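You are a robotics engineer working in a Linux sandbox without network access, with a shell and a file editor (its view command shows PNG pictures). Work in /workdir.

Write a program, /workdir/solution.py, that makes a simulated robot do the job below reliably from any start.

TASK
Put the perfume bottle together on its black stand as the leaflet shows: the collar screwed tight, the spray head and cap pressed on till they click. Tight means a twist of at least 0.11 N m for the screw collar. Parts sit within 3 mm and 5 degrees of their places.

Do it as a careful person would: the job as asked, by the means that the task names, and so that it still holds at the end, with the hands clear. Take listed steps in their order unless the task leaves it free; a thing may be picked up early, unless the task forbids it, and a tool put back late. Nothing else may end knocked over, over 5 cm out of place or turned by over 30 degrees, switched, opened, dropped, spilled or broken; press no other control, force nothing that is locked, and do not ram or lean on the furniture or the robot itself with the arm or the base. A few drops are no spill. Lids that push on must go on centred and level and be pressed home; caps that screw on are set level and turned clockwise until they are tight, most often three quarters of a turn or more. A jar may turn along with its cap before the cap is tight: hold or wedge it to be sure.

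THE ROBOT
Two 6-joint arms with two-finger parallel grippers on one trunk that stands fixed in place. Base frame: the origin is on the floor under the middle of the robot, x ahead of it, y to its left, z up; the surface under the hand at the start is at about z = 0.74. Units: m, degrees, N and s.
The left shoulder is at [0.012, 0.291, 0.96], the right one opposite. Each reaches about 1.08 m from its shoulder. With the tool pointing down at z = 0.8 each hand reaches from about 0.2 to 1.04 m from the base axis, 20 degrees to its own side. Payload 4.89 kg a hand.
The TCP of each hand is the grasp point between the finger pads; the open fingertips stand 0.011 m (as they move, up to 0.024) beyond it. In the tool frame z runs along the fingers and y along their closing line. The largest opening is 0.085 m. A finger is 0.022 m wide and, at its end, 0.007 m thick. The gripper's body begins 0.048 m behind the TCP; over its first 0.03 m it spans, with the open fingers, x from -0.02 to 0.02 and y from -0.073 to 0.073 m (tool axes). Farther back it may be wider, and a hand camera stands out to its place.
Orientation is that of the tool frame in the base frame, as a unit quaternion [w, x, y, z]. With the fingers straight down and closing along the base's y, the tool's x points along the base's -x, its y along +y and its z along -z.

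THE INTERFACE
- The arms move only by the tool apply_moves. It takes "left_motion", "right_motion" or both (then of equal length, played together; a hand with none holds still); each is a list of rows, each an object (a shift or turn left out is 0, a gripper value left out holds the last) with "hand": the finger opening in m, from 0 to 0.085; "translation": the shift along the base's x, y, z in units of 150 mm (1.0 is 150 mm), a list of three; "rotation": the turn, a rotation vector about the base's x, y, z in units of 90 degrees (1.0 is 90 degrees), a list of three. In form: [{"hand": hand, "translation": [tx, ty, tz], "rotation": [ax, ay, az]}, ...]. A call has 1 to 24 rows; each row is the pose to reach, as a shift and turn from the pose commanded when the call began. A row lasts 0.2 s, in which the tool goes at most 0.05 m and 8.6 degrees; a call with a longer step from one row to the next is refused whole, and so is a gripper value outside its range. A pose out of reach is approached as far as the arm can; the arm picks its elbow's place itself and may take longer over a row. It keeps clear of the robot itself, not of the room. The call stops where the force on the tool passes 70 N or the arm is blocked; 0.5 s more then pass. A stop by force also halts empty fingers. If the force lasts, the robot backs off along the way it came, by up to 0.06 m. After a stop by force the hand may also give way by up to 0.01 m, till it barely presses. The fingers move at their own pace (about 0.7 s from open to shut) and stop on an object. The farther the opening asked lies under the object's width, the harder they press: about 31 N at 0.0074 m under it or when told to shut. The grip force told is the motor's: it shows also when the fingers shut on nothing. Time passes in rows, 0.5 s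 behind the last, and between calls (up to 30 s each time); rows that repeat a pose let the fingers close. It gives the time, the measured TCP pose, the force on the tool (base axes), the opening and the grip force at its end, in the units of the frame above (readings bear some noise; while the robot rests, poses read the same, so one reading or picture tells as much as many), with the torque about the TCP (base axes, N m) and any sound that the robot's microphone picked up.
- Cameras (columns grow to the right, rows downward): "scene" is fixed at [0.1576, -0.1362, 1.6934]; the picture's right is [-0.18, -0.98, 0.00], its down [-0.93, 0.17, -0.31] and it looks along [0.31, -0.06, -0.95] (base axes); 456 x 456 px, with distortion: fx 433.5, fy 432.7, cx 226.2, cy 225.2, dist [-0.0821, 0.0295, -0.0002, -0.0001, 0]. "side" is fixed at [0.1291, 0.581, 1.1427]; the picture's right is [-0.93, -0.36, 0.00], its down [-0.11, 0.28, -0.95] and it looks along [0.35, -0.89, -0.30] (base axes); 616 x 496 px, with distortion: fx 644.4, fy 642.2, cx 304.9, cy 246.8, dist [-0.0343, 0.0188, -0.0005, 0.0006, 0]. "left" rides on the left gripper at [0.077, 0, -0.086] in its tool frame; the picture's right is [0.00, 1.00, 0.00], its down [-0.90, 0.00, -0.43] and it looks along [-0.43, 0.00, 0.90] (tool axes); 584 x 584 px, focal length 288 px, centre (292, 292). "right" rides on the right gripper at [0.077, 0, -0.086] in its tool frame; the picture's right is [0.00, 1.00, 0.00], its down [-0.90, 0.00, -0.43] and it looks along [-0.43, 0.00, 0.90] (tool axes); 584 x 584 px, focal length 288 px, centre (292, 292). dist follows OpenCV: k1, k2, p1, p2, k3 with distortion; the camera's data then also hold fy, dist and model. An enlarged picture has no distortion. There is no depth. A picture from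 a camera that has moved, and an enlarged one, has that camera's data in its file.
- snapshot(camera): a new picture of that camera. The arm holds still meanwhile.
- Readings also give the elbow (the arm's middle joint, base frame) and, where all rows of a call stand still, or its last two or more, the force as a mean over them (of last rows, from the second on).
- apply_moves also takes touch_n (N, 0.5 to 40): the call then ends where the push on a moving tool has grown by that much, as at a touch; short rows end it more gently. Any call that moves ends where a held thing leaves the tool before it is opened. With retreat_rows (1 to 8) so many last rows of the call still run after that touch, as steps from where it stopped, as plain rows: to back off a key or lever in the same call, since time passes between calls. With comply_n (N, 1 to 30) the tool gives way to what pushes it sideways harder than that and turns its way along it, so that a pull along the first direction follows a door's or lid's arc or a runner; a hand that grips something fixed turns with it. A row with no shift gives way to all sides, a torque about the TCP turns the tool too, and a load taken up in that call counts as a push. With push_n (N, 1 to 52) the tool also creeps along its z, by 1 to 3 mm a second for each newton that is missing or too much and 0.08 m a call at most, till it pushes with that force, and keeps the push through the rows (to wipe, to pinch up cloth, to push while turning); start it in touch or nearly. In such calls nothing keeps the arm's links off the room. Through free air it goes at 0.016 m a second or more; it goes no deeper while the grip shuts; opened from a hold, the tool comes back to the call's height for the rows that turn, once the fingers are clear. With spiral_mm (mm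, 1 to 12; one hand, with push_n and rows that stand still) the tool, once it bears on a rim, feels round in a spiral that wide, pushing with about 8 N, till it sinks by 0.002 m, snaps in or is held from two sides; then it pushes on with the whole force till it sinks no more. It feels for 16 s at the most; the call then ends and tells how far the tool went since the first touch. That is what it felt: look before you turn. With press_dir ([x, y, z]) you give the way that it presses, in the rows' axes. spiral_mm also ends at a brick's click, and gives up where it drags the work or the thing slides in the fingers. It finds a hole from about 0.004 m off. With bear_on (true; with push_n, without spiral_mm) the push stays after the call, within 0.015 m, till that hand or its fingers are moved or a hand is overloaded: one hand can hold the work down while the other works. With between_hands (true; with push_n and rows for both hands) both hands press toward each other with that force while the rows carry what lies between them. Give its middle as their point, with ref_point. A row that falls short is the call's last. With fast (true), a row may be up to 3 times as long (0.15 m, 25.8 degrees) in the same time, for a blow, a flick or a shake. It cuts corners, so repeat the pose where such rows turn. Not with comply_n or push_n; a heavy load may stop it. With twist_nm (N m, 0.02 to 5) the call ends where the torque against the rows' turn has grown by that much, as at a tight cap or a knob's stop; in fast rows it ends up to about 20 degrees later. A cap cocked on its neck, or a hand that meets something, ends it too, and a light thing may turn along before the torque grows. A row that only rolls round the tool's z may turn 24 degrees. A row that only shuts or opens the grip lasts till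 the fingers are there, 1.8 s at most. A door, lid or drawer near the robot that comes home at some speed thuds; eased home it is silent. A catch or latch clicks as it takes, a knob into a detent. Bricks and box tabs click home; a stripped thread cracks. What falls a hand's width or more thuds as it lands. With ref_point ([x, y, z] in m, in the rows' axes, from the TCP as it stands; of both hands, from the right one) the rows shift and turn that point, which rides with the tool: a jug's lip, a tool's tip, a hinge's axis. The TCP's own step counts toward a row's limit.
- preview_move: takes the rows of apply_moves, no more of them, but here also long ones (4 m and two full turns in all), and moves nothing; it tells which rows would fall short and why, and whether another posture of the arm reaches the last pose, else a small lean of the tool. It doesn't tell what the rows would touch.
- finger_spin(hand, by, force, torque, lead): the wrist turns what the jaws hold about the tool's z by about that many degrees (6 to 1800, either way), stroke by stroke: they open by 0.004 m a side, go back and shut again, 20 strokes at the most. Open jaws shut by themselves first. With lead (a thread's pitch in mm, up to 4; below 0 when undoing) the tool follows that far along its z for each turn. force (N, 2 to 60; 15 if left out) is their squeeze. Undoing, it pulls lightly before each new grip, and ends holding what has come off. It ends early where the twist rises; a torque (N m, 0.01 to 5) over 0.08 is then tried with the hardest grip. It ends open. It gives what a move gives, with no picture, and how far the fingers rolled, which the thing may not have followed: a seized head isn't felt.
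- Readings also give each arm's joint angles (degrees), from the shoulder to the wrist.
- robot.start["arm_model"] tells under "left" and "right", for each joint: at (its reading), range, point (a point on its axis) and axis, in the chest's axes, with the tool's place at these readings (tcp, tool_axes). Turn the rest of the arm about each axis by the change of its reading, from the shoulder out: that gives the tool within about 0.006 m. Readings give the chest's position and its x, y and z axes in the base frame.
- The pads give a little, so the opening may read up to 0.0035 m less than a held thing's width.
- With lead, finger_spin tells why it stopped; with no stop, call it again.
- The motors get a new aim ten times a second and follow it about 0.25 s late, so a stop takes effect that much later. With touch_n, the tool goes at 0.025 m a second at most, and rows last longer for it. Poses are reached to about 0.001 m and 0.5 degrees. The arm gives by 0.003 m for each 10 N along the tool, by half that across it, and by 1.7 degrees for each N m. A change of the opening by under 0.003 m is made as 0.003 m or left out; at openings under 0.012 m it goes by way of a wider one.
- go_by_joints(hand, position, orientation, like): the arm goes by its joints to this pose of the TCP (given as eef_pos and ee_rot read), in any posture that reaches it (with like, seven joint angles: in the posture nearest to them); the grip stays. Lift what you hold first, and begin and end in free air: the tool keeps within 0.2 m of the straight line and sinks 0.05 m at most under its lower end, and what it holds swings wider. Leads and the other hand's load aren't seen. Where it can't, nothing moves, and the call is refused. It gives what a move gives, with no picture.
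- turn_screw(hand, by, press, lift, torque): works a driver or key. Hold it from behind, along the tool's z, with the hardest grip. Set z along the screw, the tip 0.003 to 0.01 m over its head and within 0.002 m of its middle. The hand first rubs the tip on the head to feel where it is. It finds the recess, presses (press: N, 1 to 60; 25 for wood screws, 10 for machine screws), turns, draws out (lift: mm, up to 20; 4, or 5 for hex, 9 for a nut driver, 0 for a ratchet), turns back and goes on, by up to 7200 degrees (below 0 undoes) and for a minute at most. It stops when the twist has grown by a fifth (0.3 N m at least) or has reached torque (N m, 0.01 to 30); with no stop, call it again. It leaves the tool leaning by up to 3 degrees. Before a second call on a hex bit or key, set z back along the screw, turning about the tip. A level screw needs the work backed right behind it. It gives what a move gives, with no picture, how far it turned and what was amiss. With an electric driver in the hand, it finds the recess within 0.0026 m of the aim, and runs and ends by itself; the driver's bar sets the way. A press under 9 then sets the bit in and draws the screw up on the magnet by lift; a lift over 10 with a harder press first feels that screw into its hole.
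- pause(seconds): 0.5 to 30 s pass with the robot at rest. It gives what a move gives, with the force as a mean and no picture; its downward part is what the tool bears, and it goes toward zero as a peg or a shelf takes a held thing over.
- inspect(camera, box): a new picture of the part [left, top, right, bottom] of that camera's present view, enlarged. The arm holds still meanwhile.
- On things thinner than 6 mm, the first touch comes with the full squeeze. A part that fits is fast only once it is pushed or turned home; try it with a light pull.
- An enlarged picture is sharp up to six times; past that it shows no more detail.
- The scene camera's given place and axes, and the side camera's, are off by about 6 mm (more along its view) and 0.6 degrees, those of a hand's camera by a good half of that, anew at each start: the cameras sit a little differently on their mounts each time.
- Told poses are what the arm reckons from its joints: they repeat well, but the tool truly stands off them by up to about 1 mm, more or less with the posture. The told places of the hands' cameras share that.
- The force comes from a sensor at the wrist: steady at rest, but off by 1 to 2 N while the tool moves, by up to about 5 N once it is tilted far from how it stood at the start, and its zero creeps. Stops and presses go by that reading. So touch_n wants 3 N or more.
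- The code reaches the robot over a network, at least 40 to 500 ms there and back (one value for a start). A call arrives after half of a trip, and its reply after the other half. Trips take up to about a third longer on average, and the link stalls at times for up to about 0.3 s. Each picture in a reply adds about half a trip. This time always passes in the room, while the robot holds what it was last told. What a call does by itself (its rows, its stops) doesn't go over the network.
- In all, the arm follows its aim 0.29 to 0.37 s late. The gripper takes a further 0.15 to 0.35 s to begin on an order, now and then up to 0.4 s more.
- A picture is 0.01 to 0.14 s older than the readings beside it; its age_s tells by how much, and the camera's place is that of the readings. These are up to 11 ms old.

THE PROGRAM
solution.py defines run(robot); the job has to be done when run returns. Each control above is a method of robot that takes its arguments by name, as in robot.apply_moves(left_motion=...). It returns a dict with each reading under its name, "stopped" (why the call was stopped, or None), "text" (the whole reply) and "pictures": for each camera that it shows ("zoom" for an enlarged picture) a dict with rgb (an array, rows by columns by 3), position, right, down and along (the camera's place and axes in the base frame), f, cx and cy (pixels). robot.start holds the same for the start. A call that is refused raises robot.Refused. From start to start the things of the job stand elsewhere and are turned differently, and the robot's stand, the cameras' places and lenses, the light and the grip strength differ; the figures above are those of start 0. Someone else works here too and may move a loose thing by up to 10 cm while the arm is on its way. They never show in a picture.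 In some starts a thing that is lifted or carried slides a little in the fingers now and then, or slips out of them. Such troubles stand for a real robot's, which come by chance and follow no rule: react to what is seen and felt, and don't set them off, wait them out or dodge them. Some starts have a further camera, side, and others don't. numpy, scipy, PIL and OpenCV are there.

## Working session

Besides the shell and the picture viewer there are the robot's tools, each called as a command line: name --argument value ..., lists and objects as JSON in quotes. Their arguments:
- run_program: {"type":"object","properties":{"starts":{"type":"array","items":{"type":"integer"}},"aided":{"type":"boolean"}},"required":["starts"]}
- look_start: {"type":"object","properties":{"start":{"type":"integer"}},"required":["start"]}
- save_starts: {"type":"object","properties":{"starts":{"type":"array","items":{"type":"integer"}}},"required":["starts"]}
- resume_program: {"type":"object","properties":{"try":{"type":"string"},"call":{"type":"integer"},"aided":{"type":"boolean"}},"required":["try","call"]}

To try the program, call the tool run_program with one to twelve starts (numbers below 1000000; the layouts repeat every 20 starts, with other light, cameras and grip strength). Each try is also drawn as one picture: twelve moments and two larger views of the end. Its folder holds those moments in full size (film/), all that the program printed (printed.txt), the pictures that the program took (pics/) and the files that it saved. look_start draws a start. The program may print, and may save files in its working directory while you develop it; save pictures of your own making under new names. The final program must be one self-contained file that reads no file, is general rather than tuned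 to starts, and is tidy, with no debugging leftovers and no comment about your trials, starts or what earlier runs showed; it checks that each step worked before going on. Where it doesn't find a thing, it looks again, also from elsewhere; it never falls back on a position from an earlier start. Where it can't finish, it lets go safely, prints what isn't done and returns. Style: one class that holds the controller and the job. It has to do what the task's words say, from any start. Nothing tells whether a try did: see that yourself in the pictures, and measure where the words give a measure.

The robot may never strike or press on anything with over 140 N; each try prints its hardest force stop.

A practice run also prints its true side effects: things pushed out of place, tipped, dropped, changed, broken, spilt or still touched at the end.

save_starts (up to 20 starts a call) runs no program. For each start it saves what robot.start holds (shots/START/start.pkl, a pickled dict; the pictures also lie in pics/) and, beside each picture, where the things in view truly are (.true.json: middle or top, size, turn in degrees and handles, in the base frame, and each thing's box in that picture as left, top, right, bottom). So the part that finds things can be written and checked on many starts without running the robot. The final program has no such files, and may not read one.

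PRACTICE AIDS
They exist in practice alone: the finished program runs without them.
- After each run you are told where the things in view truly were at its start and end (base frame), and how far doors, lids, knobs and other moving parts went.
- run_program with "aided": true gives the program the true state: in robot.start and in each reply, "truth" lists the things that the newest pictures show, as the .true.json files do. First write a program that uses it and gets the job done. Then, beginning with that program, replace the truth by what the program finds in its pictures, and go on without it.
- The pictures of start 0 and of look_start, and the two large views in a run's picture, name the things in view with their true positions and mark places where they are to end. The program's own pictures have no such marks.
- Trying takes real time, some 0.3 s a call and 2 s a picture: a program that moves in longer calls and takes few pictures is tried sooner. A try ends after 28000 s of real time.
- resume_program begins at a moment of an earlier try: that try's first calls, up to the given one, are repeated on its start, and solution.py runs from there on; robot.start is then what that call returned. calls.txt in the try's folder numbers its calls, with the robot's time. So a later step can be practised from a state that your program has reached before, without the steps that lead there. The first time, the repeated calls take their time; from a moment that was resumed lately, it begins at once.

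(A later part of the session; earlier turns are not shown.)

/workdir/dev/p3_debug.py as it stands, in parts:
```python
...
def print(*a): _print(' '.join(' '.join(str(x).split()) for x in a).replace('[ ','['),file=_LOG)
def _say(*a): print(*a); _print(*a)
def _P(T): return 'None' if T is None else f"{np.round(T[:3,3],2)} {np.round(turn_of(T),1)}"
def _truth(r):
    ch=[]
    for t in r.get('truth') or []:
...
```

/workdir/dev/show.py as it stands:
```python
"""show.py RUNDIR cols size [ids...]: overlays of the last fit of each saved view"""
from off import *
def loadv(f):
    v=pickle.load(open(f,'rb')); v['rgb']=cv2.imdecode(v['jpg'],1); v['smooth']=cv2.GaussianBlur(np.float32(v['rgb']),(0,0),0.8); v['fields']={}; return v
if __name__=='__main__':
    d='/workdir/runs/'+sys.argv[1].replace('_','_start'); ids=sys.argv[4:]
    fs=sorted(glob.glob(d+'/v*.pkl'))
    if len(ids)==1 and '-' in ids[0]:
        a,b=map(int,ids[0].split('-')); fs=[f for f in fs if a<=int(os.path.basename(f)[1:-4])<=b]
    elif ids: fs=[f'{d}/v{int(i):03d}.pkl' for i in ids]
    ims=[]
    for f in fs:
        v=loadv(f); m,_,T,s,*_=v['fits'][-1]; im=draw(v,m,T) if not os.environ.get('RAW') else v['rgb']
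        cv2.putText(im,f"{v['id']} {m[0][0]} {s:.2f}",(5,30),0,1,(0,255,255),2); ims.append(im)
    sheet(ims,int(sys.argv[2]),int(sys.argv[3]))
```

View /workdir/runs/017_start18/film.png

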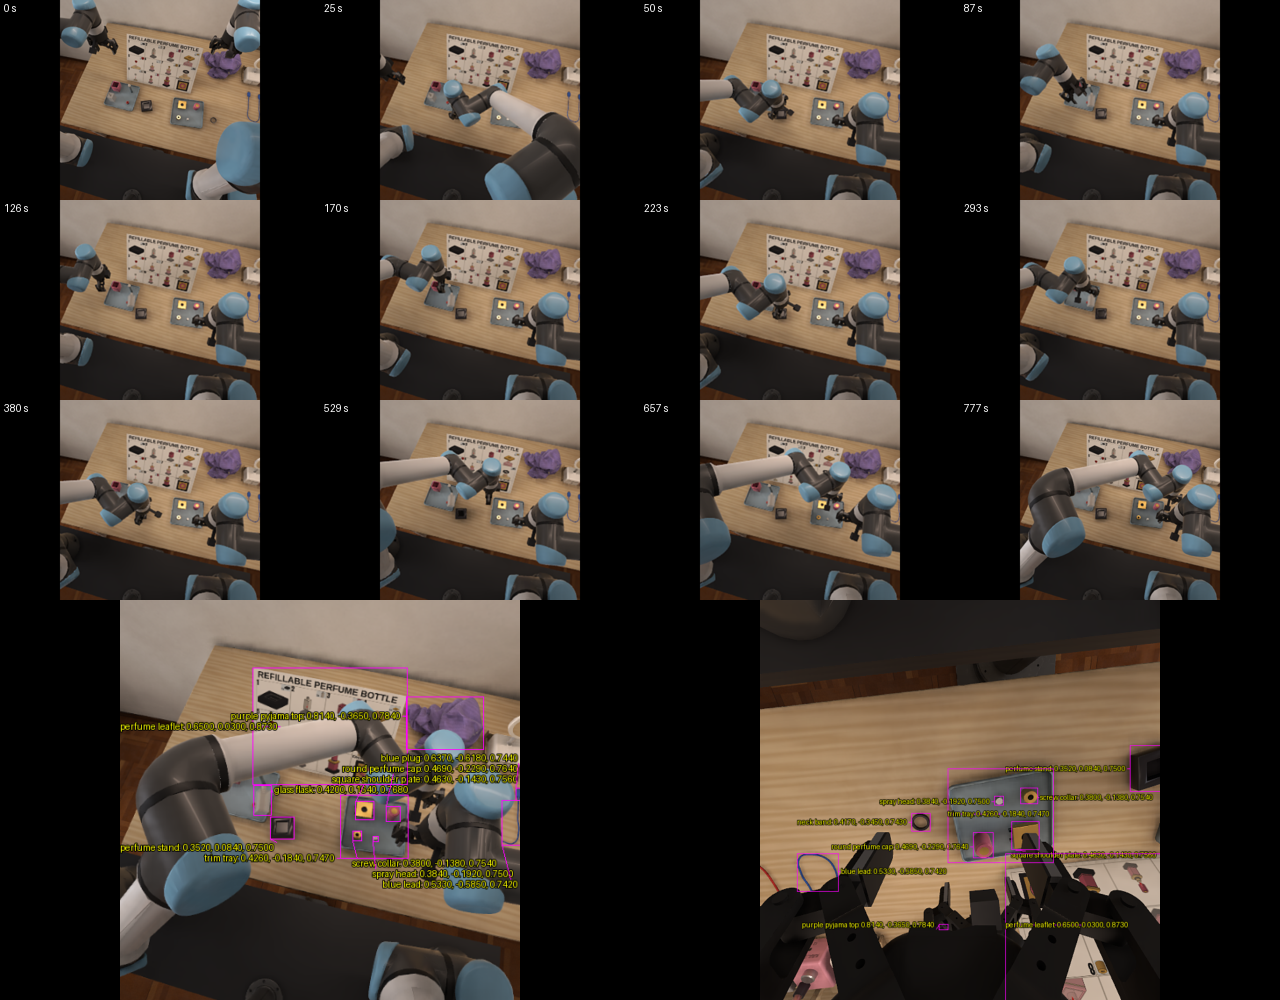

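```bash
cd /workdir/dev; ./lg 017_18 43 45 200; ./lg 017_18 238 244 420; grep -m1 "^#[0-9]* ap r" <(tac /workdir/runs/017_start18/log.txt) | cut -c1-150; ./lg 017_3 65 65 600; ls /workdir/runs/017_start18/ | head -40; grep -A3 -m2 "out of reach" /workdir/runs/017_start3/calls.txt | cut -c1-600
```

```text
#43 ap l n11 t83.9 [362.8 179.9 197.4] [-10.5 19.7 56.5] F [0.9, 0.6, -1.2] Mz -0.05 o 34.0 40  
TRUE flask(358,174,130,226,-33,21)
DROP flask
#44 ap l n1 t85.3 [362.9 179.9 197.4] [-10.5 19.7 56.5] F [1.0, 0.7, 0.0] Mz -0.05 o 46.4 0  heard: thud
TRUE flask(423,165,1,59,-78,98) seal(400,184,7,18,-89,0)
#45 ap l n1 t86.5 [362.9 179.9 197.4] [-10.5 19.7 56.5] F [0.9, 0.8, 0.0] Mz -0.05 o 55.2 0  
TRUE flask(420,164,4,51,-77,90)
#238 inspect left 
 match flask 1 0.49 [539.16 276.06 47.89] [150.5 -1.8 -97.6]
 fit flask 1 0.22 [526.65 291.86 19.67] [125.3 -2. -128. ]
 fit flask 1 0.19 [526.92 286.32 21.1 ] [126. 3.3 -127. ]
 fit flask 1 0.27 [478.22 300.18 91.34] [-176.7 -0.7 0.1]
 fit flask 1 0.21 [527.34 280.5 20.75] [125.8 5.9 -123.3]
 fit flask 1 0.16 [435.76 295.75 24.41] [15. 78.2 13.8]
 fit flask 1 0.31 [477.32 302.78 92.69] [-179.8 0.5 -0.6]
 fit flask 1 0.3 [477.36 302.78 92.68] [-179.8 -0.3 -1.2]
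 fit flask 1 0.21 [528.98 277.48 27.5 ] [-120. -15. 114.9]
 fit flask 1 0.22 [479.37 303.59 91.24] [178.5 12.3 0.1]
 fit flask 1 0.23 [528.75 272.37 25.88] [-125.6 -6.6 120.6]
 fit flask 1 0.24 [539.03 276.05 48.59] [150.8 -2.6 -96.4]
 fit flask 1 0.26 [444.84 277.95 17.79] [-1.1 56.6 -4.4]
 fit flask 1 0.21 [542.53 270.16 38.64] [133.2 -14.9 -107. ]
 fit flask 1 0.21 [496.08 276.78 92.36] [-179.3 -4. -0. ]
 fit flask 1 0.21 [495.39 278.09 93.31] [-178.5 -0.7 -0.4]
>> examine flask 0.31 mid[477.6 303. 48.2] tilt 180 
#239 ap l n4 t622.2 [480.5 288.1 220.5] [0. 0. 0.] F [0.6, -0.1, -0.7] Mz -0.01 o 85.3 0  
#240 ap l n13 t625.6 [341.6 -148.3 219.6] [0. 0.1 0. ] F [0.4, 0.4, -0.4] Mz 0.0 o 85.3 0  
#241 inspect left 
 match flask 1 0.17 [173.52 -257.9 16.92] [-3.6 91.8 2.6]
 match flask 1 0.2 [178.59 -152.31 17.03] [1.3 89.2 0.9]
 match flask 1 0.18 [179.76 -135.42 17.03] [3.8 88.7 -2.5]
 match flask 1 0.16 [271.47 -78.01 17.05] [-128.9 -0.1 124.7]
 match flask 1 0.24 [261.01 -222.21 17.16] [-3.4 91.5 -0.1]
 match flask 1 0.21 [309.2 -140.27 17. ] [67.5 70.7 -63.3]
 match flask 1 0.27 [342.13 -80.46 16.95] [-126.6 -0.6 121.8]
 match flask 1 0.16 [276.24 -61.41 89.07] [179.1 2. -1.6]
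 match flask 1 0.35 [362.31 -201.73 16.77] [65.9 72. -65.6]
 match flask 1 0.36 [354.01 -105.22 17.09] [66.1 70.3 -65.3]
 match flask 1 0.37 [329.95 -82.13 16.78] [-1.2 89.6 6.3]
 match flask 1 0.29 [329.93 -78.13 16.92] [-1.7 89.4 5.3]
 match flask 1 0.32 [430.6 -307.63 20.76] [-47.8 80.8 46.3]
 match flask 1 0.41 [456.84 -191.36 20.9 ] [-73.6 66.9 73.6]
 match flask 1 0.39 [356.65 -80.45 20.87] [-1.3 90.8 6.3]
 match flask 1 0.35 [358.27 -78.48 17.05] [-0.8 89.9 4.7]
#242 ap l n15 t640.3 [376.8 -157. 219. ] [-5.5 -3.4 36.1] F [-8.0, 6.4, -1.9] Mz -0.78 o 85.3 0  stops so far: 1, the hardest at 93 N | stopped in row 8 (left hand): the force on the tool passed its limit at 93 N (the readings are from after the stop) (hand on the other arm); the commanded pose is now the measured one
#243 inspect left 
 match flask 1 0.46 [454.41 -102.76 29.98] [48.6 95.1 -87.5]
#244 ap l n20 t646.8 [444.8 -100.3 124.8] [2.4 -1.1 -77.6] F [-0.2, 0.2, 0.2] Mz 0.01 o 85.3 0  stops so far: 1, the hardest at 93 N
#20 ap r n10 t40.0 [301.7 -256.1 250.2] [-0.1 0. -0.1] F [-0.6, 0.2, -0.5] Mz -0.01 o 85.3 0  
#65 ap l n14 t153.3 [372.4 -3.4 170.7] [-34.9 61.6 136.6] F [-0.5, 1.5, -0.3] Mz -0.03 o 33.9 30  left hand out of reach, approached as far as the arm can: row 3 (row 3: joint 6 at its end (1 is at the shoulder); short by 0.003 m and 4.0 degrees)
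TRUE flask(383,-20,116,213,126,39)
calls.txt
film
film.png
log.txt
pics
printed.txt
solution.py
v000.pkl
v003.pkl
v005.pkl
v008.pkl
v010.pkl
v012.pkl
v014.pkl
v016.pkl
v018.pkl
v022.pkl
v024.pkl
v026.pkl
v028.pkl
v030.pkl
v033.pkl
v035.pkl
v040.pkl
v047.pkl
v050.pkl
v053.pkl
v056.pkl
v058.pkl
v061.pkl
v064.pkl
v067.pkl
v070.pkl
v073.pkl
v076.pkl
v079.pkl
v082.pkl
v085.pkl
v087.pkl
v090.pkl
```

```bash
cd /workdir/dev && RAW=1 python show.py 017_18 3 450 56-72
```

```text
(no output)
```

View /tmp/a.png

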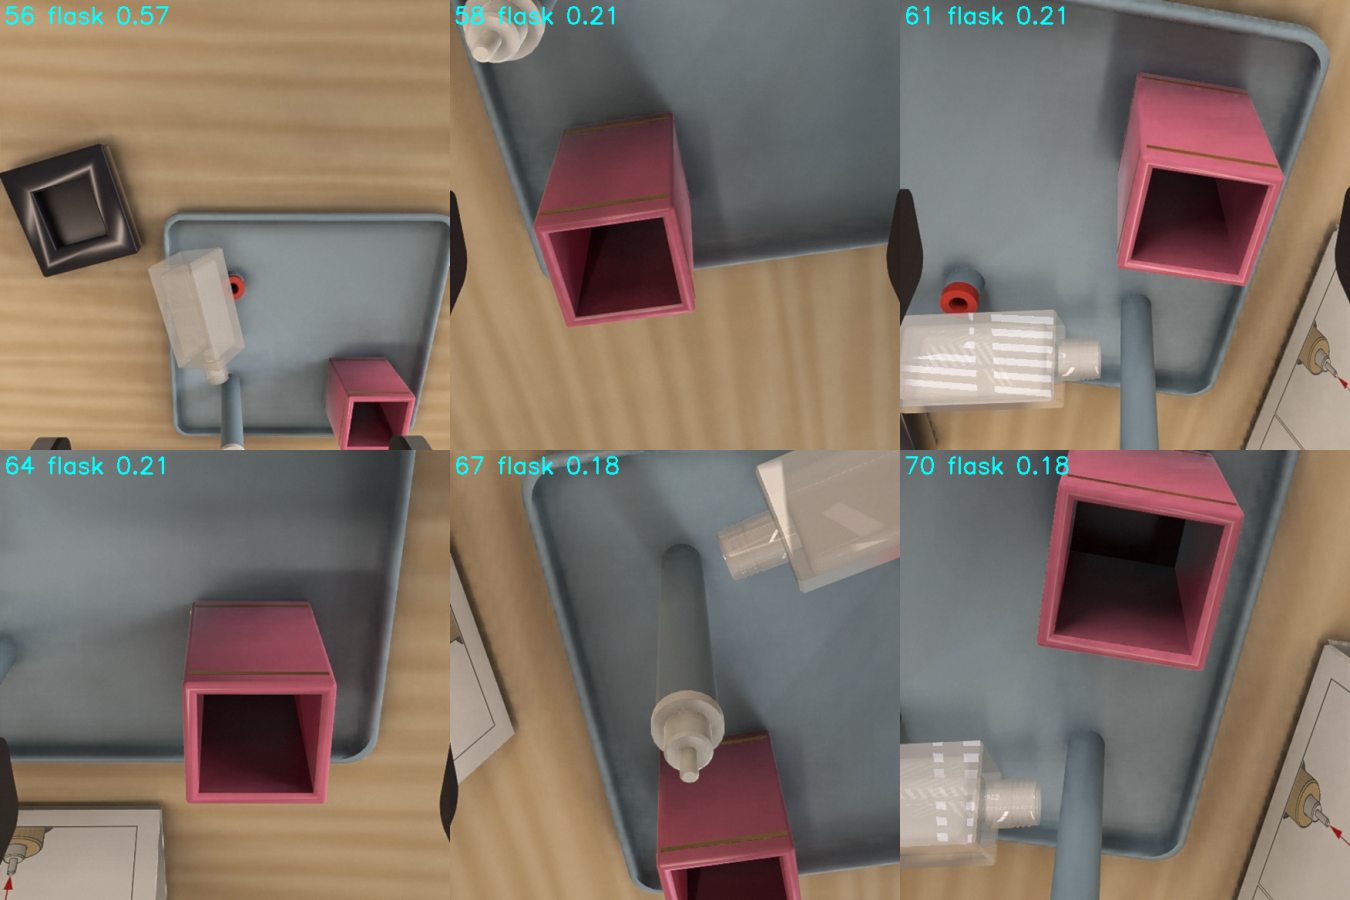

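```bash
cd /workdir/dev && cat > st.py <<'EOF'
"""st.py RUNS...: score statistics"""
import sys,glob,collections,numpy as np
S=collections.defaultdict(list)
for r in sys.argv[1:]:
  for f in glob.glob(f'/workdir/runs/{r}_start*/log.txt'):
    buf=[]
    for l in open(f):
        w=l.split()
        if l.startswith('#') and 'inspect' in l:
            st=[b for b in buf if b[1]=='stand' and b[0]=='match']
            if st: S['bottle',min(int(b[2]) for b in st)].append(max(float(b[3]) for b in st))
            buf=[]
        elif l.startswith((' match',' fit')): buf.append(w)
        elif l.startswith('>> check') and buf: S['check',w[2]].append(float(buf[-1][3]))
        elif l.startswith('>> find') and buf: S['find',w[2]].append(max(float(b[3]) for b in buf[::2]))
        elif l.startswith('>> measure_load') and buf: S['load',buf[-1][1]].append(max(float(b[3]) for b in buf))
for k in sorted(S,key=str): v=sorted(S[k]); print(k,len(v),v[:4],'med',np.median(v).round(2))
EOF
python st.py 015 016
```

```text
('bottle', 1) 203 [0.16, 0.52, 0.54, 0.55] med 0.73
('bottle', 2) 28 [0.54, 0.56, 0.58, 0.6] med 0.68
('bottle', 3) 35 [0.49, 0.5, 0.5, 0.51] med 0.57
('bottle', 4) 26 [0.47, 0.5, 0.52, 0.52] med 0.57
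('bottle', 5) 26 [0.5, 0.51, 0.53, 0.53] med 0.58
('bottle', 6) 39 [0.35, 0.44, 0.45, 0.46] med 0.52
('bottle', 7) 22 [0.45, 0.51, 0.53, 0.53] med 0.56
('bottle', 8) 35 [0.5, 0.5, 0.51, 0.52] med 0.56
('bottle', 9) 22 [0.47, 0.54, 0.55, 0.56] med 0.59
('check', 'band') 11 [0.6, 0.62, 0.62, 0.66] med 0.67
('check', 'cap') 22 [0.74, 0.74, 0.76, 0.77] med 0.79
('check', 'collar') 26 [0.69, 0.71, 0.74, 0.74] med 0.79
('check', 'flask') 14 [0.61, 0.65, 0.67, 0.68] med 0.71
('check', 'head') 23 [0.58, 0.65, 0.72, 0.73] med 0.77
('check', 'plate') 14 [0.23, 0.42, 0.53, 0.71] med 0.76
('check', 'pump') 13 [0.66, 0.68, 0.74, 0.74] med 0.76
('check', 'seal') 13 [0.77, 0.81, 0.81, 0.82] med 0.83
('check', 'sleeve') 14 [0.71, 0.72, 0.73, 0.73] med 0.74
('find', 'band') 23 [0.67, 0.68, 0.69, 0.69] med 0.72
('find', 'cap') 11 [0.63, 0.65, 0.65, 0.66] med 0.69
('find', 'collar') 13 [0.65, 0.66, 0.68, 0.69] med 0.71
('find', 'flask') 14 [0.63, 0.68, 0.7, 0.7] med 0.71
('find', 'head') 11 [0.71, 0.73, 0.76, 0.76] med 0.77
('find', 'plate') 15 [0.44, 0.62, 0.65, 0.66] med 0.67
('find', 'pump') 13 [0.52, 0.55, 0.56, 0.56] med 0.58
('find', 'seal') 13 [0.74, 0.75, 0.77, 0.78] med 0.79
('find', 'sleeve') 14 [0.7, 0.7, 0.7, 0.71] med 0.74
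('load', 'band') 22 [0.68, 0.69, 0.7, 0.7] med 0.74
('load', 'cap') 22 [0.72, 0.74, 0.75, 0.76] med 0.8
('load', 'collar') 26 [0.74, 0.74, 0.74, 0.75] med 0.78
('load', 'flask') 28 [0.63, 0.65, 0.68, 0.68] med 0.74
('load', 'head') 24 [0.74, 0.74, 0.75, 0.75] med 0.81
('load', 'plate') 33 [0.37, 0.37, 0.38, 0.38] med 0.74
('load', 'pump') 26 [0.52, 0.52, 0.55, 0.55] med 0.62
('load', 'seal') 26 [0.67, 0.68, 0.69, 0.7] med 0.71
('load', 'sleeve') 28 [0.6, 0.62, 0.62, 0.63] med 0.66
('load', 'stand') 1 [0.61] med 0.61
```

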